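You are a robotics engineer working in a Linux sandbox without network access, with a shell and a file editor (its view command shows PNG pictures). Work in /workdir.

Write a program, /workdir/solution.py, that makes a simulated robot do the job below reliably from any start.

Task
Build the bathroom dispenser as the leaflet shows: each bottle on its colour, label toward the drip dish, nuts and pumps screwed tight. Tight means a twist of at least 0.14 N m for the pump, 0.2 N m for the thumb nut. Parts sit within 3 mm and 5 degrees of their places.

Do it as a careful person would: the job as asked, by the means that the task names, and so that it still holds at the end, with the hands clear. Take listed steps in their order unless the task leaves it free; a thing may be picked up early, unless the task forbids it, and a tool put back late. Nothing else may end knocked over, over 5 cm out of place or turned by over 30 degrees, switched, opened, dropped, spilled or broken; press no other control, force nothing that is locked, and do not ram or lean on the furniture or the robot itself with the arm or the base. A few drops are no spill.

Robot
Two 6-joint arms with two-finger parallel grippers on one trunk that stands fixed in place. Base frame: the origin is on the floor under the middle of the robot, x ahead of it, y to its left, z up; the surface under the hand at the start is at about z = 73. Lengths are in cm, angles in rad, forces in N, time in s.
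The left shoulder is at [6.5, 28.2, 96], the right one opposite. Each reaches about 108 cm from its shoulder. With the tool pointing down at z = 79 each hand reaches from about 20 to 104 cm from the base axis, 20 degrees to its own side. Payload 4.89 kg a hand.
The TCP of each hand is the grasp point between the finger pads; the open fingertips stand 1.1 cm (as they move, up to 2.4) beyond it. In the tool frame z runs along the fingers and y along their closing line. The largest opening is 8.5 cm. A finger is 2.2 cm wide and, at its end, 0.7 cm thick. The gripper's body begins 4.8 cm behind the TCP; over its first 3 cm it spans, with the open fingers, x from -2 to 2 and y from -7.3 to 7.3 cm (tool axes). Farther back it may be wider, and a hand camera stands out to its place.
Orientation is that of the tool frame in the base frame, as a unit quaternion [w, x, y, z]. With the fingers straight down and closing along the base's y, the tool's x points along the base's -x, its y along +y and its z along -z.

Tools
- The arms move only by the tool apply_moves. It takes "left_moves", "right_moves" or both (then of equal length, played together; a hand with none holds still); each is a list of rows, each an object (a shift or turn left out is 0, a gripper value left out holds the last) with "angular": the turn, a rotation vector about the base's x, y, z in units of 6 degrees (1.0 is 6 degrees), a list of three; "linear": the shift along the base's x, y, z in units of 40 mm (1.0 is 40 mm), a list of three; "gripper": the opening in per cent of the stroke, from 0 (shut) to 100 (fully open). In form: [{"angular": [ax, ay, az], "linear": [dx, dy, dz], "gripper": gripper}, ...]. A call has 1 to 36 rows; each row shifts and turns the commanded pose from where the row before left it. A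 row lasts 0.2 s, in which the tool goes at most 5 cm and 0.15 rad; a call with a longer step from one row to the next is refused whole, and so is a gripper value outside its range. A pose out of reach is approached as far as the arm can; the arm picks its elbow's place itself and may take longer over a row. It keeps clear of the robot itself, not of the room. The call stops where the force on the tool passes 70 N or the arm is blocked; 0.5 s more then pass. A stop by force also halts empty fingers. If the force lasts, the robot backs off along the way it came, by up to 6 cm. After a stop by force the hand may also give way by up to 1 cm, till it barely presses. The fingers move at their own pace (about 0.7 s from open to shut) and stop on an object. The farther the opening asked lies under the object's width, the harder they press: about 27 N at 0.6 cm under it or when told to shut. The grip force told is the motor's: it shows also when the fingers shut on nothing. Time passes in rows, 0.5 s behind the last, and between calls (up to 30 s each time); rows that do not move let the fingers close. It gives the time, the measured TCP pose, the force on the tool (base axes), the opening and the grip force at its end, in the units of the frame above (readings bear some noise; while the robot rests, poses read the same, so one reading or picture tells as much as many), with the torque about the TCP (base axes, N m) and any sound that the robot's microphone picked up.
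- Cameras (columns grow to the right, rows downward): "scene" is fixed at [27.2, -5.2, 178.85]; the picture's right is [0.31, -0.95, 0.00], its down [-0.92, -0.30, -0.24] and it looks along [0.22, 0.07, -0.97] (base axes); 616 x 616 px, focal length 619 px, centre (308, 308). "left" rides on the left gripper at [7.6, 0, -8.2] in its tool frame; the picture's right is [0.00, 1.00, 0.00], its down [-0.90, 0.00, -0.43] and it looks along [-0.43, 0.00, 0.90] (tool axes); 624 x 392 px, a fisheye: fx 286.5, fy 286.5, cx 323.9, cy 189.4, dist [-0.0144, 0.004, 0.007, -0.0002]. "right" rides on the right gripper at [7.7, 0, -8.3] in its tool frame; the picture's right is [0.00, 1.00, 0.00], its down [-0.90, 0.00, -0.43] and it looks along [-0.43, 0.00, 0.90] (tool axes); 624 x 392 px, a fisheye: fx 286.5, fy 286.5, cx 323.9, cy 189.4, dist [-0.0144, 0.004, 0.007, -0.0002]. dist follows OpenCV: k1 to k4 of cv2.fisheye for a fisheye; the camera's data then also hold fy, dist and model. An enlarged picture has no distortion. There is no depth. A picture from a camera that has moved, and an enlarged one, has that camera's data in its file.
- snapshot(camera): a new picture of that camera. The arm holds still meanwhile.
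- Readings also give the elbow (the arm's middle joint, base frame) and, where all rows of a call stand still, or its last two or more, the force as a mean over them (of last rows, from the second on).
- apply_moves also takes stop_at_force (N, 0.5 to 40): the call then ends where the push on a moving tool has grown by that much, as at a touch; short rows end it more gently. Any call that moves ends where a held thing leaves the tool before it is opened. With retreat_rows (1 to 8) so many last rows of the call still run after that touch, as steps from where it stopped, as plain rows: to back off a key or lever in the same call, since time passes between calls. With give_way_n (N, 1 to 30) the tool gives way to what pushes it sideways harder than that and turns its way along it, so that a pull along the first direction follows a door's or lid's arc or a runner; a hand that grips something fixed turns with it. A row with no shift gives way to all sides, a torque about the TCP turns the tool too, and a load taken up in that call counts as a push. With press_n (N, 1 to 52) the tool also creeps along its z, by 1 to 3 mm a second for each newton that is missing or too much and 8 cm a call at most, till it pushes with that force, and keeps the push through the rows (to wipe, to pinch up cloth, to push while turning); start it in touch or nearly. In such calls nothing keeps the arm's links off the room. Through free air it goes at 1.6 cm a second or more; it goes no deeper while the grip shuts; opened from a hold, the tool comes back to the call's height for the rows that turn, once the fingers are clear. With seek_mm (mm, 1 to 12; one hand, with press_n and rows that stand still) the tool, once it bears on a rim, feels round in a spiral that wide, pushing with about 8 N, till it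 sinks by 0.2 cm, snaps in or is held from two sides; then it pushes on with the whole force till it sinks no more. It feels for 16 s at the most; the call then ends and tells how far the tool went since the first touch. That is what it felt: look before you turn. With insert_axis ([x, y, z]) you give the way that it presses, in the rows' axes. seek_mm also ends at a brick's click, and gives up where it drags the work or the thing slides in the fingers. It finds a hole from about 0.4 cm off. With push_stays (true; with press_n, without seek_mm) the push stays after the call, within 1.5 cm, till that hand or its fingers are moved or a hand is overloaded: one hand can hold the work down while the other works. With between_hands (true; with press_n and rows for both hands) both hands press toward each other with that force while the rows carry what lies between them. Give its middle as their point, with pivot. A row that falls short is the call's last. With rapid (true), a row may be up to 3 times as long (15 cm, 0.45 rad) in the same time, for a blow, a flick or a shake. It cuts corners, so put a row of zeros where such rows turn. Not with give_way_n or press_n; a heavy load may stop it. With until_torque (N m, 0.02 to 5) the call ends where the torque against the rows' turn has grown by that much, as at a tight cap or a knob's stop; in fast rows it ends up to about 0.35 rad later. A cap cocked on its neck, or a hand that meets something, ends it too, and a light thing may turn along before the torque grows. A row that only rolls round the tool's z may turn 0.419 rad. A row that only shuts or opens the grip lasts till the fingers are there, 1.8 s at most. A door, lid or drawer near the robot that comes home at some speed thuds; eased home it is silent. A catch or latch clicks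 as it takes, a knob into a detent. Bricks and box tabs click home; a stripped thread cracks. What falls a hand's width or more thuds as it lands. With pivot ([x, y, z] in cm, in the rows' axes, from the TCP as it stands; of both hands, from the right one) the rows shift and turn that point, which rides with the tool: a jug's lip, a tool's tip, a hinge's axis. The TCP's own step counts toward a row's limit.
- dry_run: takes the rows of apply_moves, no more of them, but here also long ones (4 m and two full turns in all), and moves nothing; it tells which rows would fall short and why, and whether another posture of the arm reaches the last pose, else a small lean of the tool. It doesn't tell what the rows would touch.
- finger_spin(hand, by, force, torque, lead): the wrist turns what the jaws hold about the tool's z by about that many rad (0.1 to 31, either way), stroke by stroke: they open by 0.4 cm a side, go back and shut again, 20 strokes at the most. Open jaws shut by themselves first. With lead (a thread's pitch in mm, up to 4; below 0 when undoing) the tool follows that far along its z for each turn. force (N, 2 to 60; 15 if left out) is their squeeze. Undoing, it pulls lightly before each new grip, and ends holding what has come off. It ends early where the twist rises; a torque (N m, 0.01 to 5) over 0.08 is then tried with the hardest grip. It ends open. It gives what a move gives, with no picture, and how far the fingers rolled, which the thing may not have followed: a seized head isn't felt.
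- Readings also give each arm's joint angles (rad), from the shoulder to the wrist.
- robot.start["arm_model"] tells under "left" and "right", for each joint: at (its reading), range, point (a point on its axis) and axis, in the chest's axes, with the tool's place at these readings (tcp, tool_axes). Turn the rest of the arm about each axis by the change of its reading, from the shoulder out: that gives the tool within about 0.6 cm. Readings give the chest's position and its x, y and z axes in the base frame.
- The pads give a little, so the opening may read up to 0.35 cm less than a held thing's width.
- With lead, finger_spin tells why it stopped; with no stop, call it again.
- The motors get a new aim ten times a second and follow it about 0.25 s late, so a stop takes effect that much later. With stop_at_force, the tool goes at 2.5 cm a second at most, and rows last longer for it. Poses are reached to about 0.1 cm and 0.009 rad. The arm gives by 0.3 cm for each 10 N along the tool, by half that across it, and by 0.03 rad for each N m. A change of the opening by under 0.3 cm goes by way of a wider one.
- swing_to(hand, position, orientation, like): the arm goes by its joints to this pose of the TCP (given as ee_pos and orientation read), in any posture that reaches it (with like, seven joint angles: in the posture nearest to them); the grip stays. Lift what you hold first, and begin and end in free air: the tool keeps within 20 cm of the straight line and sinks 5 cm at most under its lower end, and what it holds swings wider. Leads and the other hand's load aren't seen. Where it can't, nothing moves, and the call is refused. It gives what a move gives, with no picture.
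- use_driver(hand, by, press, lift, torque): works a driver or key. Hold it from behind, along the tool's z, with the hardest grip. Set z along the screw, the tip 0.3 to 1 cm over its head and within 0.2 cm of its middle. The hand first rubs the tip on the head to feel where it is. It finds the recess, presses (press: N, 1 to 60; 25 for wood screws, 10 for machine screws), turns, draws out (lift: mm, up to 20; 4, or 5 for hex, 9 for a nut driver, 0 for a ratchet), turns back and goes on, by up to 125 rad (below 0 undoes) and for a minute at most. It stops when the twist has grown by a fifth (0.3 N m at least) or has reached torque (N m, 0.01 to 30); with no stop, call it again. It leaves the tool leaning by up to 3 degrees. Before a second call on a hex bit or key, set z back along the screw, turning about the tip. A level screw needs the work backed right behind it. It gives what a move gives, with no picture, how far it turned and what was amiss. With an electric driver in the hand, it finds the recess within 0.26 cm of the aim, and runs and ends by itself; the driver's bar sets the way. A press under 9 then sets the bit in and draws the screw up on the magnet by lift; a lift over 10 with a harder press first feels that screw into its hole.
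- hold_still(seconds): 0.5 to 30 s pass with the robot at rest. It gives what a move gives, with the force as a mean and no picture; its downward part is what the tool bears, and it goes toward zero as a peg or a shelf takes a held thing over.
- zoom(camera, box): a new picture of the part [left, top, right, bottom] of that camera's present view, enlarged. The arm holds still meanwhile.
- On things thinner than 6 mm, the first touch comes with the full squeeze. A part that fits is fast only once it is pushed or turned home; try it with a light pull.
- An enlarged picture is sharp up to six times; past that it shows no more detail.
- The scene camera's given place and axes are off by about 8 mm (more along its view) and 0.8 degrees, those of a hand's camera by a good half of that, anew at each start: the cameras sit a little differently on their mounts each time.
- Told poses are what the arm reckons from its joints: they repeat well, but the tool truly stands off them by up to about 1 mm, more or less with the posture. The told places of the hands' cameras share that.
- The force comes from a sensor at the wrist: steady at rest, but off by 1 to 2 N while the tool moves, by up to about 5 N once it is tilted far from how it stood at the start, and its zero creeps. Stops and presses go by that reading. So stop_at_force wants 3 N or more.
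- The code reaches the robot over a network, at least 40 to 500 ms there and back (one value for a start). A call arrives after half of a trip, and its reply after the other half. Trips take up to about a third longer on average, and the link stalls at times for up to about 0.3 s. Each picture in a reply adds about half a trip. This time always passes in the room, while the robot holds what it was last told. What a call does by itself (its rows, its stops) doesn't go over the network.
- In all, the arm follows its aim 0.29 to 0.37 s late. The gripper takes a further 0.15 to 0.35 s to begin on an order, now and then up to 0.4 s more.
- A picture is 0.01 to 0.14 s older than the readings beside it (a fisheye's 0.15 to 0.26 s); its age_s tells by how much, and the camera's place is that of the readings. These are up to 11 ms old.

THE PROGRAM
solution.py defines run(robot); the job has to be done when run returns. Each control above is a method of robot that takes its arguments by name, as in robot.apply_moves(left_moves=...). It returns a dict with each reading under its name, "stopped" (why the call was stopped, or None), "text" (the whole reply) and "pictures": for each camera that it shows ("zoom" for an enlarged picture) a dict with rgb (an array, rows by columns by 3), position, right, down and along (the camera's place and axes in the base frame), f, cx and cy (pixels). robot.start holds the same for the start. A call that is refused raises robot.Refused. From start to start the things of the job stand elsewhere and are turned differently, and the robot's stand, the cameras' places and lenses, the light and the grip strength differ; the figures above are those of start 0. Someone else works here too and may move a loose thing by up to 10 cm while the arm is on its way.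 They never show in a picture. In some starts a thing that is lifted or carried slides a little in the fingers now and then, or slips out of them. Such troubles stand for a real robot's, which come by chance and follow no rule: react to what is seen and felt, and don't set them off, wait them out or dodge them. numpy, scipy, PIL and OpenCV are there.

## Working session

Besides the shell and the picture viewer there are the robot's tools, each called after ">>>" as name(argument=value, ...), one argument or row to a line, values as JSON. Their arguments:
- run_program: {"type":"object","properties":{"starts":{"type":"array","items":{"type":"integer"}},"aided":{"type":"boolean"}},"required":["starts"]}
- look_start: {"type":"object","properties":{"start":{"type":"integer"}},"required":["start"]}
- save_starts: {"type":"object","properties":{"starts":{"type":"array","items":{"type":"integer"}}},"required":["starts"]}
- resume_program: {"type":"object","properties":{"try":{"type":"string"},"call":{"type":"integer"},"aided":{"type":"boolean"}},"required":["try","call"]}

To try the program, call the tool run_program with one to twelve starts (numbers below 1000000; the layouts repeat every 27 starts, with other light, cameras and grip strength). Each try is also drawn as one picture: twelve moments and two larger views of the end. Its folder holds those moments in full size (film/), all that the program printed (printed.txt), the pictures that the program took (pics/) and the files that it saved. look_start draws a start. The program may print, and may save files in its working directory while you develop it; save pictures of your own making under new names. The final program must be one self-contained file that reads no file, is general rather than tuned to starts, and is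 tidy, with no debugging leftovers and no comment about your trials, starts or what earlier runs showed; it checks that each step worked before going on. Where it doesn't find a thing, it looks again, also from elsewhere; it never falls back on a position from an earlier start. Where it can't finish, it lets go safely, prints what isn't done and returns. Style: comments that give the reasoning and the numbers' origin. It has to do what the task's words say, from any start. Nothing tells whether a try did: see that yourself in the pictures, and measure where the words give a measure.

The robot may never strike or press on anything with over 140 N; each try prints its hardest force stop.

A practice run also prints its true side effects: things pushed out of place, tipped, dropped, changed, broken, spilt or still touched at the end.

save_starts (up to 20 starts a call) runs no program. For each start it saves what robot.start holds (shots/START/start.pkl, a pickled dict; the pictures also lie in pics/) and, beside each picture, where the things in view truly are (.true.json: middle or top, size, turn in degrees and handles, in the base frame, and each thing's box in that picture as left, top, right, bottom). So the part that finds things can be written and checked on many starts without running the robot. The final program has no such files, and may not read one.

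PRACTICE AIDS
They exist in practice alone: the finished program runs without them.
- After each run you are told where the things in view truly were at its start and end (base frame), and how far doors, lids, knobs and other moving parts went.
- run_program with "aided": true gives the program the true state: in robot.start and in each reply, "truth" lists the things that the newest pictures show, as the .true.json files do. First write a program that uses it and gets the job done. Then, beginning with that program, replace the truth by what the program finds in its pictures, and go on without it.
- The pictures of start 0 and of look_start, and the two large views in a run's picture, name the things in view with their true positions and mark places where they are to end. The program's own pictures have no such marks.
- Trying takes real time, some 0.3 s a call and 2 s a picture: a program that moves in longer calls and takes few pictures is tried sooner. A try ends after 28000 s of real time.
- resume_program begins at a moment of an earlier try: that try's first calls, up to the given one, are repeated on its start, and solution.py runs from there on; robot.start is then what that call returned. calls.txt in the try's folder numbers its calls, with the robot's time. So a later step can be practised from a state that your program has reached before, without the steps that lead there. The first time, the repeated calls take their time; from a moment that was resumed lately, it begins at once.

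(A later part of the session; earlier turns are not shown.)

```bash
cd /workdir; cat src/a_geometry.py src/b_models.py
```

```text
import collections
import copy
import functools
import itertools

import cv2
import numpy as np
import scipy.spatial
from scipy.optimize import least_squares
from scipy.spatial.transform import Rotation

# ----------------------------------------------------------------------------
# Geometry. Lengths are in cm, angles in degrees unless said otherwise, and a
# pose is a 4 x 4 matrix.
# ----------------------------------------------------------------------------
EX, EY, EZ = np.eye(3)
DOWN = np.diag([-1.0, 1.0, -1.0])  # fingers down, camera on the robot's side


def unit(v):
    v = np.asarray(v, float)
    return v / (np.linalg.norm(v, axis=-1, keepdims=True) + 1e-12)


def turn(axis, degrees):
    return Rotation.from_rotvec(np.radians(degrees) * unit(axis)).as_matrix()


def rotvec(R):
    return Rotation.from_matrix(R).as_rotvec()


def angle_between(a, b):
    return np.degrees(np.arccos(np.clip(unit(a) @ unit(b), -1, 1)))


def wrap(degrees, period=360.0):
    return (degrees + period / 2) % period - period / 2


def pose(p=(0, 0, 0), R=np.eye(3)):
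    T = np.eye(4)
    T[:3, :3], T[:3, 3] = R, p
    return T


def upright(x, y, z, yaw=0.0):
    return pose((x, y, z), turn(EZ, yaw))


def inverse(T):
    return pose(-T[:3, :3].T @ T[:3, 3], T[:3, :3].T)


def shifted(T, d):
    return pose(T[:3, 3] + d, T[:3, :3])


def raised(T, height):
    return shifted(T, height * EZ)


def backed(T, distance):
    """A tool pose drawn back along the fingers."""
    return shifted(T, -distance * T[:3, 2])


def nudged(T, twist):
    """T turned about its own origin by twist[:3] (rad) and shifted by twist[3:]."""
    return pose(T[:3, 3] + twist[3:], Rotation.from_rotvec(twist[:3]).as_matrix() @ T[:3, :3])


def between(A, B, share):
    step = np.r_[rotvec(B[:3, :3] @ A[:3, :3].T), B[:3, 3] - A[:3, 3]]
    return nudged(A, share * step)


def gap(A, B):
    """Distance and angle between two poses."""
    return (np.linalg.norm(A[:3, 3] - B[:3, 3]),
            np.degrees(np.linalg.norm(rotvec(A[:3, :3] @ B[:3, :3].T))))


def carry(T, points):
    return np.asarray(points, float) @ T[:3, :3].T + T[:3, 3]


def carry_all(poses, points):
    return points @ np.swapaxes(poses[:, :3, :3], 1, 2) + poses[:, None, :3, 3]


def poses_from(positions, rotations):
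    poses = np.tile(np.eye(4), (len(rotations), 1, 1))
    poses[:, :3, :3], poses[:, :3, 3] = rotations, positions
    return poses


def heading(v):
    return np.degrees(np.arctan2(v[1], v[0]))


def yaw_of(T):
    return heading(T[:3, 0])


def tilt_of(T):
    return angle_between(T[:3, 2], EZ)


def frame(z, x):
    """The rotation with this z axis whose x axis is nearest to x."""
    z = unit(z)
    x = unit(x - (x @ z) * z)
    return np.column_stack([x, np.cross(z, x), z])


def grid(*axes):
    return np.array(list(itertools.product(*axes)), float)


def span(half, step):
    n = int(np.ceil(half / step - 1e-9))
    return np.linspace(-half, half, 2 * n + 1)


class Solid:
    """A box, or a cylinder along its own z, given by its pose and half sizes."""

    def __init__(self, T, half, is_round=False):
        self.T, self.half, self.is_round = T, np.asarray(half, float), is_round

    def at(self, T):
        return Solid(T @ self.T, self.half, self.is_round)

    def local(self, points):
        return (points - self.T[:3, 3]) @ self.T[:3, :3]

    def distance(self, points):
        q = np.abs(self.local(points))
        if self.is_round:
            q = np.stack([np.hypot(q[..., 0], q[..., 1]), q[..., 2]], -1) - self.half[1:]
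        else:
            q = q - self.half
        return np.linalg.norm(np.maximum(q, 0), axis=-1) + np.minimum(q.max(-1), 0)

    def hides(self, eye, points, grow):
        """Which sight lines from the eye to the points pass through the solid."""
        half = np.maximum(self.half + grow, 1e-3)
        o = self.local(eye)
        d = self.local(points) - o
        if ((o > half) & (d.min(0) + o > half) | (o < -half) & (d.max(0) + o < -half)).any():
            return np.zeros(len(d), bool)
        d[np.abs(d) < 1e-9] = 1e-9
        a, b = (-half - o) / d, (half - o) / d
        enter, leave = np.minimum(a, b).max(1), np.maximum(a, b).min(1)
        if self.is_round:
            dd = (d[:, :2] ** 2).sum(1)
            middle = -(d[:, :2] @ o[:2]) / dd
            square = middle ** 2 - (o[:2] @ o[:2] - half[0] ** 2) / dd
            root = np.where(square > 0, np.sqrt(np.abs(square)), -1e9)
            enter, leave = np.maximum(enter, middle - root), np.minimum(leave, middle + root)
        return np.maximum(enter, 0) < np.minimum(leave, 1)

    def skin(self, step):
        """Points on the surface, at most `step` apart."""
        ax = [np.linspace(-h, h, int(np.ceil(2 * h / step)) + 1) for h in self.half]
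        if self.is_round:
            r = self.half[0]
            a = np.linspace(0, 2 * np.pi, max(8, int(2 * np.pi * r / step) + 1), endpoint=False)
            points = [(r * np.cos(t), r * np.sin(t), z) for t in a for z in ax[2]]
            points += [q for q in grid(ax[0], ax[1], ax[2][[0, -1]]) if np.hypot(*q[:2]) < r]
        else:
            points = grid(*ax)
            points = points[(np.abs(points) > self.half - 1e-6).any(1)]
        return carry(self.T, points)


def box(x, y, z):
    """A box from its ranges along the three axes."""
    low, high = np.sort([x, y, z]).T
    return Solid(pose((low + high) / 2), (high - low) / 2)


def cylinder(radius, z, x=0.0, y=0.0):
    return Solid(pose((x, y, (z[0] + z[1]) / 2)), (radius, radius, abs(z[1] - z[0]) / 2), True)


def rod(p, q, radius):
    p, q = np.asarray(p, float), np.asarray(q, float)
    R = frame(q - p, np.array([0.53, 0.71, 0.46]))  # any x axis that is not along the rod
    return Solid(pose((p + q) / 2, R), (radius, radius, np.linalg.norm(q - p) / 2), True)


# An edge is a row of samples (point, tangent, radius). With a radius, the point lies on the axis
# of a rounded edge or a rod, and the picture shows the outline at that distance to one side.
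def line(p, q, radius=0.0, step=0.25):
    p, q = np.asarray(p, float), np.asarray(q, float)
    n = max(2, int(np.linalg.norm(q - p) / step))
    points = p + np.outer((np.arange(n) + 0.5) / n, q - p)
    sides = (radius, -radius) if radius else (0.0,)
    return np.vstack([np.c_[points, np.tile(unit(q - p), (n, 1)), np.full(n, r)] for r in sides])


def rectangle(hx, hy, z, x=0.0, y=0.0, radius=0.0, step=0.25):
    c = [np.array([x + i * hx, y + j * hy, z]) for i, j in ((1, 1), (-1, 1), (-1, -1), (1, -1))]
    return np.vstack([line(c[i - 1], c[i], radius, step) for i in range(4)])


def circle(radius, z, x=0.0, y=0.0, step=0.15):
    a = np.linspace(0, 2 * np.pi, max(16, int(2 * np.pi * radius / step)), endpoint=False)
    c, s, o = np.cos(a), np.sin(a), np.zeros(len(a))
    return np.c_[x + radius * c, y + radius * s, z + o, -s, c, o, o]


class Shape:
    """A part's model: solids, which hide and collide, and the edges that pictures show."""

    def __init__(self, solids, edges):
        self.solids, self.edges = solids, np.vstack(edges)
        self.skin = functools.cache(lambda step: np.vstack([s.skin(step) for s in solids]))
        low, high = self.skin(1.0).min(0), self.skin(1.0).max(0)
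        self.middle, self.radius = (low + high) / 2, np.linalg.norm(high - low) / 2
        self.levers = np.sqrt(self.radius ** 2 - ((high - low) / 2) ** 2)  # its reach round each axis

    def at(self, T):
        return [s.at(T) for s in self.solids]

    def turned(self, R):
        """The pose that turns the shape about its middle."""
        return pose(self.middle - R @ self.middle, R)

    def edges_at(self, T):
        return np.c_[carry(T, self.edges[:, :3]), self.edges[:, 3:6] @ T[:3, :3].T, self.edges[:, 6]]


def joined(*pieces):
    """One shape from several, each given with its pose."""
    return Shape([solid for shape, T in pieces for solid in shape.at(T)], [shape.edges_at(T) for shape, T in pieces])


# ----------------------------------------------------------------------------
# Models. The sizes were measured by fitting these edges to calibrated pictures.
# Each origin is the middle of the underside, unless said otherwise.
# ----------------------------------------------------------------------------
def walls(hx, hy, thickness, z, x=0.0, y=0.0):
    return [wall for s in (-1, 1) for wall in (
        box((x + s * hx, x + s * (hx - thickness)), (y - hy, y + hy), z),
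        box((x - hx, x + hx), (y + s * hy, y + s * (hy - thickness)), z))]


def rim(hx, hy, thickness, z, x=0.0, y=0.0):
    return np.vstack([rectangle(hx - inset, hy - inset, z, x, y) for inset in (0, thickness)])


def block(hx, hy, height):
    """The solid and the twelve edges of a block."""
    uprights = [line((x, y, 0), (x, y, height)) for x, y in grid((-hx, hx), (-hy, hy))]
    return (box((-hx, hx), (-hy, hy), (0, height)),
            np.vstack([rectangle(hx, hy, 0), rectangle(hx, hy, height), *uprights]))


# The base's x runs from the dish to the bottles, its y along the row of bottles.
PLATE, ROW_X, DISH_X = 2.0, 2.6, -3.5
POCKET_Y, POST_Y = (6.0, 0.0, -6.0), (11.6, -11.6)
POST_TOP, SLEEVE_HEIGHT, BAR_THICKNESS, NECK_TOP = 14.4, 10.5, 0.8, 12.8
BAR_Z = PLATE + SLEEVE_HEIGHT
NECK_OVERLAP = 0.9  # a pump's collar goes this far over the neck before it rests on the thread
NUT_WIDTH, PUMP_WIDTH = 2.65, 3.25

BASE = Shape(
    [box((-6, 6), (-13.5, 13.5), (0, PLATE)), *walls(2.18, 8.88, 0.19, (PLATE, 2.7), DISH_X),
     *[wall for y in POCKET_Y for wall in walls(2.68, 2.68, 0.14, (PLATE, 3.3), ROW_X, y)],
     *[cylinder(0.38, (PLATE, POST_TOP - 0.1), ROW_X, y) for y in POST_Y]],
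    [rectangle(5.98, 13.47, PLATE, step=0.4), rim(2.18, 8.88, 0.19, 2.7, DISH_X),
     *[rim(2.68, 2.68, 0.14, 3.3, ROW_X, y) for y in POCKET_Y],
     *[rectangle(2.0, 2.0, PLATE, ROW_X, y) for y in POCKET_Y],
     *[line((ROW_X, y, PLATE), (ROW_X, y, 13), 0.38) for y in POST_Y],
     *[circle(0.29, POST_TOP, ROW_X, y) for y in POST_Y]])

DISH = Shape([*walls(1.8, 8.5, 0.27, (0, 1.8)), box((-1.8, 1.8), (-8.5, 8.5), (0, 0.25))],
             [rim(1.8, 8.5, 0.27, 1.8), rectangle(1.8, 8.5, 0, step=0.5), rectangle(1.53, 8.23, 0.25, step=0.5)])

# The body is 4.6 square with edges rounded by 0.3; the label is on its -x face.
BOTTLE = Shape(
    [box((-2.0, 2.0), (-2.3, 2.3), (0.3, 10.1)), box((-2.3, 2.3), (-2.0, 2.0), (0.3, 10.1)),
     box((-2.0, 2.0), (-2.0, 2.0), (0, 10.4)), cylinder(1.2, (10.4, 12.65))],
    [rectangle(2.0, 2.0, 10.1, radius=0.3), rectangle(2.0, 2.0, 0.3, radius=0.3),
     *[line((x, y, 0.5), (x, y, 10), 0.3) for x, y in grid((-2.0, 2.0), (-2.0, 2.0))],
     circle(0.87, NECK_TOP), circle(1.2, 12.66), line((0, 0, 10.6), (0, 0, 12.6), 1.2)])

SLEEVE = Shape([cylinder(0.875, (0, SLEEVE_HEIGHT))],
               [*[circle(r, z) for r in (0.875, 0.56) for z in (0, SLEEVE_HEIGHT)],
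                line((0, 0, 0.1), (0, 0, SLEEVE_HEIGHT - 0.1), 0.875)])

BAR = Shape([block(2.1, 13.0, BAR_THICKNESS)[0]],
            [block(2.1, 13.0, BAR_THICKNESS)[1],
             *[circle(1.36, z, 0, y) for y in POCKET_Y for z in (0, BAR_THICKNESS)],
             *[circle(0.47, z, 0, y, 0.1) for y in POST_Y for z in (0, BAR_THICKNESS)]])

NUT = Shape([cylinder(1.32, (0, 1.39)), cylinder(0.9, (1.39, 1.74))],
            [circle(1.3, 0), circle(1.3, 1.39), circle(1.04, 1.39), circle(0.9, 1.74),
             line((0, 0, 0.1), (0, 0, 1.3), 1.32, 0.15)])

# The pump's origin is the middle of its collar's lower rim; its spout points along x.
TUBE_LENGTH = 8.85
PUMP_SOLIDS = [cylinder(1.62, (0, 1.8)), cylinder(0.26, (-TUBE_LENGTH, 0)), cylinder(0.45, (1.8, 3.2)),
               cylinder(1.18, (3.2, 4.4)), rod((1.1, 0, 4.05), (3.35, 0, 4.05), 0.38)]
PUMP_TOP = Shape(PUMP_SOLIDS[:-1], [
    circle(1.62, 0), circle(1.62, 1.8), line((0, 0, 0.1), (0, 0, 1.7), 1.62, 0.15),
    line((0, 0, 1.9), (0, 0, 3.1), 0.45, 0.15),
    circle(1.18, 3.2), circle(1.18, 4.4), line((0, 0, 3.3), (0, 0, 4.3), 1.18, 0.15)])
PUMP_BODY = Shape(PUMP_SOLIDS[:-1], [line((0, 0, -8.6), (0, 0, 0), 0.26), circle(0.15, -TUBE_LENGTH), PUMP_TOP.edges])
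SPOUT = Shape(PUMP_SOLIDS, [line((1.2, 0, 4.05), (3.2, 0, 4.05), 0.38, 0.1),
                            line((3.35, -0.25, 4.05), (3.35, 0.25, 4.05), step=0.1),
                            line((3.35, 0, 3.8), (3.35, 0, 4.3), step=0.1)])
PUMP = Shape(PUMP_SOLIDS, [PUMP_BODY.edges, SPOUT.edges])

# What else stands near the job: the holders of the pumps, the sleeves and the bar, and the leaflet.
RACK_HEIGHT, BOARD_HEIGHT, PEG_HEIGHT, STAND_HEIGHT = 9.4, 0.8, 4.0, 1.2
RACK = Shape([block(11.0, 2.0, RACK_HEIGHT)[0], box((-12.6, 12.6), (-1.6, 1.6), (0, 0.3))],
             [block(11.0, 2.0, RACK_HEIGHT)[1], *[circle(0.4, RACK_HEIGHT, x) for x in (-7.5, 0, 7.5)]])
BOARD = [box((-6, 6), (-2, 2), (-BOARD_HEIGHT, 0)), *[cylinder(0.45, (0, PEG_HEIGHT), x) for x in (-3.5, 3.5)]]
STAND = [box((-1.2, 1.2), (-10, 10), (-STAND_HEIGHT, 0)),
         *[box((-2.9, 2.9), (y - 0.7, y + 0.7), (-STAND_HEIGHT, 0.4)) for y in (-9, 9)]]
# An A3 sheet that leans back by 30 degrees; the origin lies under its lower edge.
SHEET = pose((0, 0, 0.6), turn(EY, 30))
LEAFLET = Shape([box((0, 0.3), (-21, 21), (-0.6, 29.7)).at(SHEET), box((1, 15), (-21, 21), (0, 1))],
                [line(*carry(SHEET, ends), step=0.5) for ends in (
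                    [(0, -21, 0), (0, 21, 0)], [(0, -21, 0), (0, -21, 12)], [(0, 21, 0), (0, 21, 12)])])

FULL_OPENING = 8.53


def fingertip(opening):
    """How far the tips stand beyond the TCP: they swing forward on an arc as they shut."""
    return np.interp(opening, (0, 3.4, 6.0, FULL_OPENING), (2.4, 2.28, 1.88, 1.1))


def gripper_solids(opening):
    """The hand in the tool frame, from the fingertips back; the last two carry the camera."""
    h, tip = opening / 2, fingertip(opening)
    root, knuckle = tip - 3.75, 6.3 + 0.12 * opening
    fingers = [box((-x, x), (s * h, s * y), z) for x, y, z in (
        (1.1, h + 0.9, (tip - 1.2, tip)), (1.1, h + 1.25, (root, tip - 1.2)),
        (1.4, h + 2.3, (root - 1.0, root)), (1.95, min(h + 4.2, knuckle), (-4.8, root - 1.0)))
        for s in (-1, 1)]
    return fingers + [box((-1.95, 1.95), (-knuckle, knuckle), (-9.3, -4.8)),
                      cylinder(3.9, (-16, -8.0)), box((-5.3, -3), (-2.5, 2.5), (-12.2, -7.8)),
                      box((3, 7), (-1.5, 1.5), (-15, -10)), box((6.0, 10), (-2.3, 2.3), (-12, -7.6))]


@functools.cache
def gripper_skin(opening):
    """Points on the hand, and the room each wants: the fingers are known best."""
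    solids = gripper_solids(opening)
    steps = [0.4] * 2 + [0.6] * 2 + [0.8] * 4 + [1.3] * 5
    skins = [solid.skin(step) for solid, step in zip(solids, steps)]
    room = [np.full(len(skin), 0.6 * (step - 0.4)) for skin, step in zip(skins, steps)]
    return np.vstack(skins), np.concatenate(room)


def clearance(points, solids, room=0.0, far=3.0):
    """For each row of points the least distance to the solids, less the points' room."""
    result, room = np.full(len(points), far), np.broadcast_to(room, points.shape[1])
    reach = far + room.max()
    low, high = points.min(1) - reach, points.max(1) + reach
    for solid in solids:
        middle, half = solid.T[:3, 3], np.abs(solid.T[:3, :3]) @ solid.half
        rows = np.flatnonzero(((low < middle + half) & (high > middle - half)).all(1))
        if len(rows):
            i, j = np.nonzero((np.abs(points[rows] - middle) < half + reach).all(2))
            np.minimum.at(result, rows[i], solid.distance(points[rows[i], j]) - room[j])
    return result
```

```bash
cd /workdir; cat src/c_fit.py src/d_arm.py
```

```text
# ----------------------------------------------------------------------------
# Pictures, and fitting a model's edges to them
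# ----------------------------------------------------------------------------
class View:
    """One enlarged (hence undistorted) picture of a hand camera."""

    def __init__(self, picture, arm):
        # On a log scale an edge is as strong in shade as in full light; the offset keeps
        # the grain of black areas down.
        self.tone = cv2.GaussianBlur(np.log(np.ascontiguousarray(picture["rgb"], np.float32) + 25), (0, 0), 1.0)
        self.f, self.centre = picture["f"], np.array([picture["cx"], picture["cy"]])
        self.told = pose(picture["position"], frame(np.array(picture["along"], float),
                                                    np.array(picture["right"], float)))
        self.arm = arm  # it holds the calibration, which so reaches earlier views too
        self.hand = []  # the robot's solids that may be in the way
        self.tool = None  # where the hand stood
        self.fresh = None  # if set, only the edges within this mask count

    @property
    def T(self):
        return shifted(self.told @ self.arm.mount, self.arm.offset)

    @property
    def eye(self):
        return self.T[:3, 3]

    def project(self, points):
        T = self.T
        X = (points - T[:3, 3]) @ T[:3, :3]
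        depth = np.maximum(X[..., 2], 1e-3)
        return self.centre + self.f * X[..., :2] / depth[..., None], depth

    def sees(self, points, solids=(), border=3):
        uv, depth = self.project(points)
        seen = (depth > 2) & (uv > border).all(1) & (uv < np.array(self.tone.shape[1::-1]) - border).all(1)
        # Other things count as a little larger, since they are known less well.
        for solid in (*self.hand, *solids):
            if seen.any():
                seen[seen] = ~solid.hides(self.eye, points[seen], 0.12)
        return seen

    def homography(self, origin, step=1.0):
        """From steps along x and y, on the level plane through the origin, to pixels."""
        K = np.array([[self.f, 0, self.centre[0]], [0, self.f, self.centre[1]], [0, 0, 1]])
        return K @ self.T[:3, :3].T @ np.c_[step * EX, step * EY, origin - self.eye]

    def silhouette(self, solids):
        mask = np.zeros(self.tone.shape[:2], np.uint8)
        for solid in solids:
            uv, depth = self.project(solid.skin(2.0))
            if (depth > 1).any():
                hull = cv2.convexHull(np.clip(uv[depth > 1], -5000, 5000).astype(np.int32))
                cv2.fillConvexPoly(mask, hull, 1)
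        return cv2.dilate(mask, np.ones((9, 9)))

    def free(self):
        """1 where the robot's own hands do not fill the picture."""
        return 1 - self.silhouette(self.hand)

    def changes_since(self, earlier, table, solids):
        """This view with only those edges that differ from an earlier picture from the same
        place, or that lie on the solids."""
        H = earlier.homography(table * EZ) @ np.linalg.inv(self.homography(table * EZ))
        old = cv2.warpPerspective(earlier.tone, H, self.tone.shape[1::-1], borderMode=cv2.BORDER_REPLICATE,
                                  flags=cv2.INTER_LINEAR | cv2.WARP_INVERSE_MAP)
        new = self.tone - np.median(self.tone - old, axis=(0, 1))
        # The hand comes back to within 1 mm, so what stands tall may shift by 2 px.
        near = np.ones((5, 5))
        excess = np.maximum(new - cv2.dilate(old, near), cv2.erode(old, near) - new).max(2)
        view = copy.copy(self)
        view.fresh = cv2.dilate((excess > 0.05).astype(np.uint8), np.ones((9, 9))) | self.silhouette(solids)
        return view

    def gradient(self):
        """Direction (rad) and strength (0 to 1) of the edge at each pixel."""
        gx, gy = (cv2.Sobel(self.tone, cv2.CV_32F, *d) / 8 for d in ((1, 0), (0, 1)))
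        a, b = (gx * gx - gy * gy).sum(2), (2 * gx * gy).sum(2)
        square = np.hypot(a, b)
        # Only the crest of an edge counts, or strong edges would be wider than faint ones.
        crest = square / (cv2.dilate(square, np.ones((3, 3))) + 1e-9)
        strength = crest * square / (square + 0.025 ** 2) * self.free
        return np.arctan2(b, a) / 2, strength if self.fresh is None else strength * self.fresh

    def read(self, image, uv, border=cv2.BORDER_REPLICATE):
        uv = np.asarray(uv, np.float32)
        flat = uv.reshape(-1, 2)
        flat = np.pad(flat, ((0, -len(flat) % 1024), (0, 0))).reshape(-1, 1024, 2)
        out = cv2.remap(image, flat, None, cv2.INTER_LINEAR, borderMode=border)
        return out.reshape(-1, *image.shape[2:])[:uv.size // 2].reshape(uv.shape[:-1] + image.shape[2:])


def outline(shape, T, view, others=()):
    """The points and tangents of the shape's edges that this view should show."""
    P, tangent = carry(T, shape.edges[:, :3]), shape.edges[:, 3:6] @ T[:3, :3].T
    P = P + shape.edges[:, 6:] * unit(np.cross(tangent, P - view.eye))
    seen = view.sees(P, others) & (np.abs((unit(P - view.eye) * tangent).sum(1)) < 0.97)
    for solid in shape.at(T):
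        if seen.any():
            seen[seen] = ~solid.hides(view.eye, P[seen], -0.02)
    return P[seen], tangent[seen]


class Scan:
    """Edge strength along short lines across a model's outline in one view.

    Sample i moves along its line by slope[i] . dP pixels when its point moves by dP, so any
    small change of pose can be rated by looking up these lines alone.
    """

    def __init__(self, shape, T, view, reach, others=()):
        self.view = view
        self.P, tangent = outline(shape, T, view, others)
        self.count = len(self.P)
        if not self.count:
            return
        uv, depth = view.project(self.P)
        along = unit(view.project(self.P + 0.01 * tangent)[0] - uv)
        self.across = across = np.c_[-along[:, 1], along[:, 0]]
        self.slope = np.stack([((view.project(self.P + 0.01 * e)[0] - uv) * across).sum(1) / 0.01
                               for e in np.eye(3)], 1)
        self.scale = view.f / np.median(depth)  # pixels per cm
        self.half = int(reach * self.scale) + 4
        steps = np.arange(-self.half - 1, self.half + 2)
        lines = uv[:, None] + steps[None, :, None] * across[:, None]
        tone = sum(view.read(view.tone, lines + k * along[:, None]) for k in (-2.5, 0, 2.5)) / 3
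        slope = np.linalg.norm(tone[:, 2:] - tone[:, :-2], axis=2) / 2
        # Grain gives slopes of about 0.005 per pixel, the faintest true edges about 0.02.
        self.strength = slope ** 2 / (slope ** 2 + 0.02 ** 2)
        if view.fresh is not None:
            self.strength *= view.read(view.fresh, lines[:, 1:-1])
        left, mid, right = slope[:, :-2], slope[:, 1:-1], slope[:, 2:]
        is_peak = (mid > left) & (mid >= right) & (mid > 0.008)
        vertex = (left - right) / (2 * np.minimum(left - 2 * mid + right, -1e-9))
        self.peaks = np.where(is_peak, steps[2:-2] + vertex, 1e4)
        self.weights = np.where(is_peak, self.strength[:, 1:-1], 0)

    def jacobian(self, origin):
        return np.c_[np.cross(self.P - origin, self.slope), self.slope]

    def rate(self, shifts, blur):
        """The summed edge strength for each row of pixel shifts, with a tolerance of `blur` cm."""
        sigma = max(blur * self.scale, 1.0)
        table = np.pad(self.weights, ((0, 0), (1, 1)))
        soft = table.copy()
        for k in range(1, int(2 * sigma) + 1):
            w = np.exp(-0.5 * (k / sigma) ** 2)
            soft[:, k:] = np.maximum(soft[:, k:], w * table[:, :-k])
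            soft[:, :-k] = np.maximum(soft[:, :-k], w * table[:, k:])
        index = np.clip(np.rint(shifts).astype(int) + self.half, 0, 2 * self.half)
        return soft[np.arange(self.count), index].sum(-1)

    def match(self, shift, blur):
        """For each sample the offset of its likeliest edge, and the trust in it."""
        sigma = max(blur * self.scale, 0.8)
        trust = self.weights * np.exp(-0.5 * ((self.peaks - shift[:, None]) / sigma) ** 2)
        rows, best = np.arange(self.count), trust.argmax(1)
        return np.where(trust[rows, best] > 1e-6, self.peaks[rows, best], shift), trust[rows, best]


def scan_all(shape, T, views, reach, others=()):
    scans = [Scan(shape, T, v, reach, others) for v in views]
    return [s for s in scans if s.count >= 8]


def settle(scans, jacobians, spread, start, blurs):
    """Least squares on the edges, with ever less tolerance, under a prior of this spread."""
    x = np.array(start, float)
    for blur in blurs:
        for _ in range(3):
            A, b = np.diag(1 / spread ** 2), np.zeros(len(x))
            for scan, J in zip(scans, jacobians):
                offset, trust = scan.match(J @ x, blur)
                # Neighbouring samples share their errors, so each counts as 2 px or 1 mm off.
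                w = trust / (4 + (0.1 * scan.scale) ** 2)
                A += (J * w[:, None]).T @ J
                b += J.T @ (w * offset)
            x = np.linalg.solve(A, b)
    return x


def support(scans, blur=0.05):
    """The share of the expected outline that the pictures bear out."""
    trust = [s.match(np.zeros(s.count), blur)[1] for s in scans]
    return np.concatenate(trust).mean() if trust else 0.0


def fit(shape, T, views, spread, search=None, others=(), axes=np.eye(3)):
    """Refine a pose on the views' edges; return it with its support.

    `spread` is how far it may be off: three turns (degrees) and three shifts along `axes`.
    `search` has the same form and gives the ranges that are first tried out in steps.
    """
    to_rad = np.r_[np.full(3, np.pi / 180), np.ones(3)]
    spread = np.maximum(np.asarray(spread, float) * to_rad, 1e-6)
    basis = np.kron(np.eye(2), axes)
    size = np.linalg.norm(shape.edges[:, :3], axis=1).mean()
    lever = np.r_[np.full(3, size), np.ones(3)]
    if search is not None:
        ranges = np.asarray(search, float) * to_rad * lever
        step = 0.08
        while np.prod(2 * np.ceil(ranges / step) + 1) > 12000:
            step *= 1.15
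        tries = grid(*[span(r, step) for r in ranges]) / lever
        scans = scan_all(shape, T, views, np.linalg.norm(ranges) + 0.2, others)
        if not scans:
            return T, 0.0
        score = sum(s.rate(tries.astype(np.float32) @ (s.jacobian(T[:3, 3]) @ basis).T.astype(np.float32), 0.6 * step)
                    for s in scans)
        T = nudged(T, basis @ tries[score.argmax()])
    for blurs in ((0.12, 0.07), (0.05, 0.03)):
        scans = scan_all(shape, T, views, 0.45, others)
        if not scans:
            return T, 0.0
        T = nudged(T, basis @ settle(scans, [s.jacobian(T[:3, 3]) @ basis for s in scans],
                                     spread, np.zeros(6), blurs))
    return T, support(scan_all(shape, T, views, 0.2, others))


def fit_near(shape, T, views, spread, searches, others, axes=np.eye(3)):
    """Fit from the expected pose, and from farther off only where that is clearly better:
    parallel edges, as on a thin wall, are easily taken for each other."""
    best = fit(shape, T, views, spread, None, others, axes)
    for search in searches:
        if best[1] < 0.7:
            far = fit(shape, T, views, spread, search, others, axes)
            best = far if far[1] > best[1] + 0.06 else best
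    return best


def merit(shape, T, views, others):
    """Like the support, but summed: of two readings of a picture the one that explains more wins."""
    return sum((scan.match(np.zeros(scan.count), 0.06)[1] - 0.3).sum()
               for scan in scan_all(shape, T, views, 0.2, others))


# ----------------------------------------------------------------------------
# The arms
# ----------------------------------------------------------------------------
class Trouble(Exception):
    """A step went wrong; the caller looks again and tries anew."""


class Failure(Exception):
    """A step cannot be done."""


class Arm:
    """One arm with its gripper and camera. Poses are in the frame that both arms share."""

    ROLL_LIMIT = 164.0  # the last joint stops at 170 degrees

    def __init__(self, scene, name):
        self.scene, self.name, self.side = scene, name, 1 if name == "left" else -1
        start = scene.readings
        model = start["arm_model"][name]
        point, axis = np.array(model["point"]), np.array(model["axis"])
        self.root = point[0] + start["chest position"]
        self.upper = np.linalg.norm(np.cross(point[3] - point[1], axis[1]))
        self.fore = np.linalg.norm(np.cross(point[4] - point[3], axis[1]))
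        self.inward = abs((point[5] - point[0]) @ axis[1])
        self.wrist = abs((point[6] - point[5]) @ axis[5])
        self.hand = np.linalg.norm(np.cross(model["tcp"] - point[5], axis[5]))
        self.limits = np.array(model["range"])
        # Calibration finds what the told positions lack, how the camera sits on its mount,
        # and the tone in which it shows the table.
        self.offset, self.mount, self.grey = np.zeros(3), np.eye(4), np.zeros(3)
        self.lens = start["pictures"][name]
        self.camera = inverse(self.tool) @ View(self.lens, self).told
        self.load = None  # the part in the fingers
        self.barred = []  # tool poses that the arm turned out not to get to
        self.other = None

    def read(self, key):
        return np.array(self.scene.readings[f"{self.name}_{key}"], float)

    @property
    def tool(self):
        w, *xyz = self.read("orientation")
        return pose(self.read("ee_pos") + self.offset, Rotation.from_quat([*xyz, w]).as_matrix())

    @property
    def opening(self):
        return float(np.clip(self.read("opening"), 0, FULL_OPENING))

    # -- kinematics --
    def plane(self, wrist, z):
        """The arm's forward direction, the normal of its plane, and the second wrist axis."""
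        r = wrist - self.root
        lean = np.arcsin(np.minimum(self.inward / np.hypot(r[:, 0], r[:, 1]), 1))
        psi = np.arctan2(r[:, 1], r[:, 0]) + self.side * lean
        forward = np.c_[np.cos(psi), np.sin(psi), 0 * psi]
        normal = np.cross(EZ, forward)
        return forward, normal, unit(np.cross(z, normal))

    def posture(self, poses):
        """For each pose: whether the arm reaches it in its elbow-up posture, the roll of
        the last joint, and the chain of points from the elbow to the flange."""
        poses = np.reshape(poses, (-1, 4, 4))
        x, z = poses[:, :3, 0], poses[:, :3, 2]
        wrist = poses[:, :3, 3] - self.hand * z
        forward, normal, axis = self.plane(wrist, z)
        end = wrist - self.wrist * axis + self.side * self.inward * normal
        r, h = ((end - self.root) * forward).sum(1), end[:, 2] - self.root[2]
        a, b = self.upper, self.fore
        bend = np.arccos(np.clip((r * r + h * h - a * a - b * b) / (2 * a * b), -1, 1))
        lift = np.arctan2(r, h) - np.arctan2(b * np.sin(bend), a + b * np.cos(bend))
        pitch = lift + bend - np.arctan2(-axis[:, 2], (axis * forward).sum(1))
        roll = np.degrees(np.arctan2((np.cross(x, axis) * z).sum(1), -(x * axis).sum(1)))
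        elbow = self.root + a * (np.sin(lift)[:, None] * forward + np.cos(lift)[:, None] * EZ)
        # Keep away from the stretched elbow, the wrist's singular, sideways pose, and the trunk.
        ok = (bend > 0.3) & (np.abs((z * normal).sum(1)) < 0.9) & (np.hypot(elbow[:, 0], elbow[:, 1]) > 22)
        ok &= np.abs(roll) < self.ROLL_LIMIT
        for angle, (low, high) in zip((lift, bend, pitch), self.limits[[1, 3, 4]]):
            ok &= (angle > low + 0.1) & (angle < high - 0.1)
        for T in self.barred:
            ok &= (np.linalg.norm(wrist - backed(T, self.hand)[:3, 3], axis=1) > 4) | (z @ T[:3, 2] < 0.97)
        return ok, roll, np.stack([elbow, end, wrist - self.wrist * axis, wrist, wrist + 8 * z], 1)

    def reaches(self, poses):
        return self.posture(poses)[0].all()

    def roll_at(self, T):
        return self.posture(T)[1][0]

    def solids(self, tool=None):
        """The arm as it stands, or with the tool at a pose; its joint housings are 12 cm wide."""
        tool = self.tool if tool is None else tool
        chain = self.posture(tool)[2][0]
        links = [rod(p - 5 * unit(q - p), q + 5 * unit(q - p), 6.0) for p, q in zip(chain, chain[1:4])]
        load = [] if self.load is None else self.load.shape.at(tool @ self.load.in_hand)
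        return links + [rod(chain[3], chain[4], 5.0)] + [solid.at(tool) for solid in gripper_solids(self.opening)] + load

    def room(self, poses, opening, solids, load=None):
        """The clearance of arm, hand and load points at each pose."""
        poses = np.reshape(poses, (-1, 4, 4))
        chain = self.posture(poses)[2]
        skin, room = gripper_skin(round(opening, 1))
        if load is not None:
            skin, room = np.vstack([skin, load]), np.r_[room, np.zeros(len(load))]
        share = np.linspace(0, 1, 6)[:, None, None, None]
        links = np.concatenate(share * chain[:, 1:] + (1 - share) * chain[:, :-1], axis=1)
        return np.minimum(clearance(carry_all(poses, skin), solids, room), clearance(links, solids, 6.5))

    def stretch(self, A, B, step=4.5):
        """Poses from A to B. The roll goes the way that the last joint can, and a sine
        profile eases both ends, since the arm follows late and would cut corners."""
        rolls = self.posture([A, B])[1]
        swing = angle_between(A[:3, 2], B[:3, 2])
        pivot = unit(np.cross(A[:3, 2], B[:3, 2])) * np.radians(swing)
        n = int(max(gap(A, B)[0] / step, swing / 8, abs(rolls[1] - rolls[0]) / 8)) + 1
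        while True:
            s = np.arange(n + 1) / n
            s = s - 0.5 * np.sin(2 * np.pi * s) / (2 * np.pi) * min(1, 6 / n)
            p = A[:3, 3] + np.outer(s, B[:3, 3] - A[:3, 3])
            z = Rotation.from_rotvec(np.outer(s, pivot)).apply(A[:3, 2].copy())
            roll = np.radians(rolls[0] + s * (rolls[1] - rolls[0]))
            x = Rotation.from_rotvec(roll[:, None] * z).apply(-self.plane(p - self.hand * z, z)[2])
            poses = [pose(pi, frame(zi, xi)) for pi, zi, xi in zip(p, z, x)]
            # A row may go 5 cm and 8.6 degrees.
            if n > 150 or all(np.less(gap(a, b), (4.9, 8.4)).all() for a, b in zip(poses, poses[1:])):
                return poses[1:]
            n += 1

    # -- moves --
    def call(self, control, **arguments):
        try:
            reply = getattr(self.scene.robot, control)(**arguments)
        except self.scene.robot.Refused as refusal:
            raise Trouble(f"{control} was refused: {refusal}")
        if f"{self.name}_ee_pos" in reply:
            self.scene.readings = reply
        return reply

    def play(self, poses, opening=None, rest=0, **options):
        """Go through the poses, one row each, and rest; return why the arm stopped, if it did."""
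        rows = [{"linear": ((b[:3, 3] - a[:3, 3]) / 4).tolist(),
                 "angular": (np.degrees(rotvec(b[:3, :3] @ a[:3, :3].T)) / 6).tolist()}
                for a, b in zip([self.tool, *poses], poses)] + [{} for _ in range(rest)]
        if opening is not None:
            rows[0]["gripper"] = float(np.clip(100 * opening / FULL_OPENING, 0, 100))
        for first in range(0, len(rows), 36):
            stopped = self.call("apply_moves", **{f"{self.name}_moves": rows[first:first + 36]},
                                **options)["stopped"]
            if stopped:
                return stopped
        return None

    def grip(self, opening):
        self.play([], opening, rest=1)

    def straight(self, goal, step, **options):
        start = self.tool
        distance, angle = gap(start, goal)
        n = int(max(distance / step, angle / 8)) + 1
        return self.play([between(start, goal, (k + 1) / n) for k in range(n)], **options)

    def roll(self, degrees, lead=0.0, step=22.0, **options):
        """Turn about the fingers' axis, clockwise as the hand sees it, and follow a thread's lead."""
        start, n = self.tool, int(abs(degrees) / step) + 1
        return self.play([start @ upright(0, 0, lead * angle / 360, angle)
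                          for angle in np.linspace(0, degrees, n + 1)[1:]], **options)

    def detours(self, start, goal):
        """Lists of stops from one pose to another: straight; up, across and down; back along the
        fingers; through the open space before the arm; and, with a load, low for part of the way."""
        def over(T, lift, back=0):
            return shifted(T, (top + lift - T[2, 3]) * EZ - back * unit(T[:3, 3] - self.root) * (1, 1, 0))

        top = max(start[2, 3], goal[2, 3])
        middle = pose((58, 20 * self.side, self.scene.table + 36), DOWN)
        ends = [[over(start, *how), over(goal, *how)] for how in grid((0, 5, 10, 16, 24), (0, 8, 18, -10))]
        ends += [[backed(start, a), backed(goal, b)] for a, b in grid((0, 12), (0, 12))]
        vias = [[], *ends, *[[first, middle, last] for first, last in ends[4:20:4] + ends[20:]]]
        if self.load is None:
            return [[start, *stops, goal] for stops in vias]
        for share, lift in grid((0.4, 0.7), (0, 5, 10)):
            low = shifted(start, share * (goal - start)[:3, 3] * (1, 1, 0) + 1.5 * EZ)
            vias.append([raised(start, 1.5), low, over(low, lift), over(goal, lift)])
        return sorted(([start, *stops, goal] for stops in vias), key=self.hazard)

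    def hazard(self, stops):
        """A way's length, weighted by what a fall of the load would do there: it should be
        carried low, and 12 cm or more from the table's edge."""
        edge, total = np.percentile(self.scene.bare[:, 0], 2), 0.0
        for a, b in zip(stops, stops[1:]):
            x, _, z = np.linspace(*[carry(T @ self.load.in_hand, self.load.shape.middle) for T in (a, b)], 10).T
            weight = 0.5 + (z - self.scene.table) / 10 + np.clip(edge + 12 - x, 0, None) / 2
            total += weight.mean() * (gap(a, b)[0] + 2)
        return total

    def route(self, start, goal, opening, narrow=False):
        """A clear way to the goal, as one pose for each row, or None."""
        solids = self.scene.ground() + self.scene.things() + self.other.solids()
        load = None if self.load is None else carry(self.load.in_hand, self.load.shape.skin(0.8))
        ends = self.room([start, goal], opening, solids, load)
        if ends[1] < (-0.3 if narrow else 0) or not self.reaches(goal):
            return None
        options = []
        for stops in self.detours(start, goal):
            legs = [self.stretch(a, b) for a, b in zip(stops, stops[1:]) if max(gap(a, b)) > 0.01]
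            poses = [T for leg in legs for T in leg + leg[-1:]][:-1] or [goal]
            fine = np.array([between(a, b, s) for a, b in zip([start, *poses], poses) for s in (0.5, 1)])
            # The arm may stand a little outside its usual range, but not leave it on the way.
            if not self.reaches(fine[min(self.posture(fine)[0].argmax(), 8):]):
                continue
            # A way should have 2 cm of room, except near an end that has less itself.
            near = [end - 0.1 + 0.25 * np.linalg.norm(fine[:, :3, 3] - T[:3, 3], axis=1)
                    for end, T in zip(ends, (start, goal))]
            room = self.room(fine, opening, solids, load)
            tight = room[room < np.minimum(2.0, np.minimum(*near))]
            if not len(tight):
                return poses
            options.append((tight.min() - 0.002 * len(poses), poses))
        room, poses = max(options, key=lambda option: option[0], default=(-np.inf, None))
        if not narrow or room < min(0.4, ends.min() - 0.3):
            return None
        # A narrow way is taken at a third of the speed, at which the arm keeps to it.
        return [between(a, b, s) for a, b in zip([start, *poses], poses) for s in (1 / 3, 2 / 3, 1)]

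    def travel(self, goal, opening=None, exact=True):
        """Go to the goal through free air. A goal that the arm does not get to is not chosen again."""
        widest = self.opening if opening is None else max(opening, self.opening)
        poses = self.route(self.tool, goal, widest) or self.route(self.tool, goal, opening or widest, narrow=True)
        stopped = poses and self.play(poses, opening, rest=2)
        if stopped:
            raise Trouble(f"the {self.name} arm was {stopped.split(';')[0]}")
        if not np.less(gap(self.tool, goal), (1.0, 3.0)).all():
            self.barred.append(goal)
            if exact or not poses:
                raise Trouble(f"the {self.name} arm {'fell short' if poses else 'has no clear way'}")

    def parking_place(self):
        """Beside the base and out of the other arm's way, with a side view of the space above it."""
        if self.scene.base is None:
            return pose(self.root + (32, 8 * self.side, 16), DOWN)
        return self.viewpoint(self.scene.base[:3, 3] + (ROW_X, 0, 15), 50, -70 * self.side, 30)

    def park(self):
        place = self.parking_place()
        if max(gap(self.tool, place)) > 3:
            self.barred = [T for T in self.barred if gap(T, place)[0] > 8]
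            self.travel(place, FULL_OPENING if self.load is None else None)

    # -- the camera --
    def viewpoint(self, target, distance, azimuth, elevation, facing=None):
        """The tool pose from which the camera looks at the target in this direction,
        with the hand turned to face that way or another."""
        right = turn(EZ, azimuth if facing is None else facing) @ EY
        R = frame(turn(EZ, azimuth) @ turn(EY, elevation) @ EX, right)
        return pose(target - distance * R[:, 2], R) @ inverse(self.camera)

    def shoot(self, target=None, radius=0.0):
        """An enlarged picture of the ball round the target, or of the view's whole middle."""
        lens = self.lens
        size = np.array(lens["rgb"].shape[1::-1])
        middle, half = np.array([lens["cx"], lens["cy"]]), 160.0
        if target is not None:
            x = carry(inverse(self.tool @ self.camera @ self.mount), target)
            # In the fisheye the distance from the centre is the angle; 52 px is sixfold.
            middle = middle + lens["f"] * np.radians(angle_between(x, EZ)) * unit(x[:2])
            half = np.clip(lens["f"] * np.arctan2(radius, np.linalg.norm(x)), 52, 180)
        middle = np.clip(middle, half, size - half)
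        box_ = np.rint(np.r_[middle - half, middle + half]).astype(int).tolist()
        picture = self.call("zoom", camera=self.name, box=box_)["pictures"]["zoom"]
        view = View(picture, self)
        view.tool = self.tool
        view.hand = [solid.at(self.tool) for solid in gripper_solids(self.opening)[:-2]] + self.other.solids()
        return view
```

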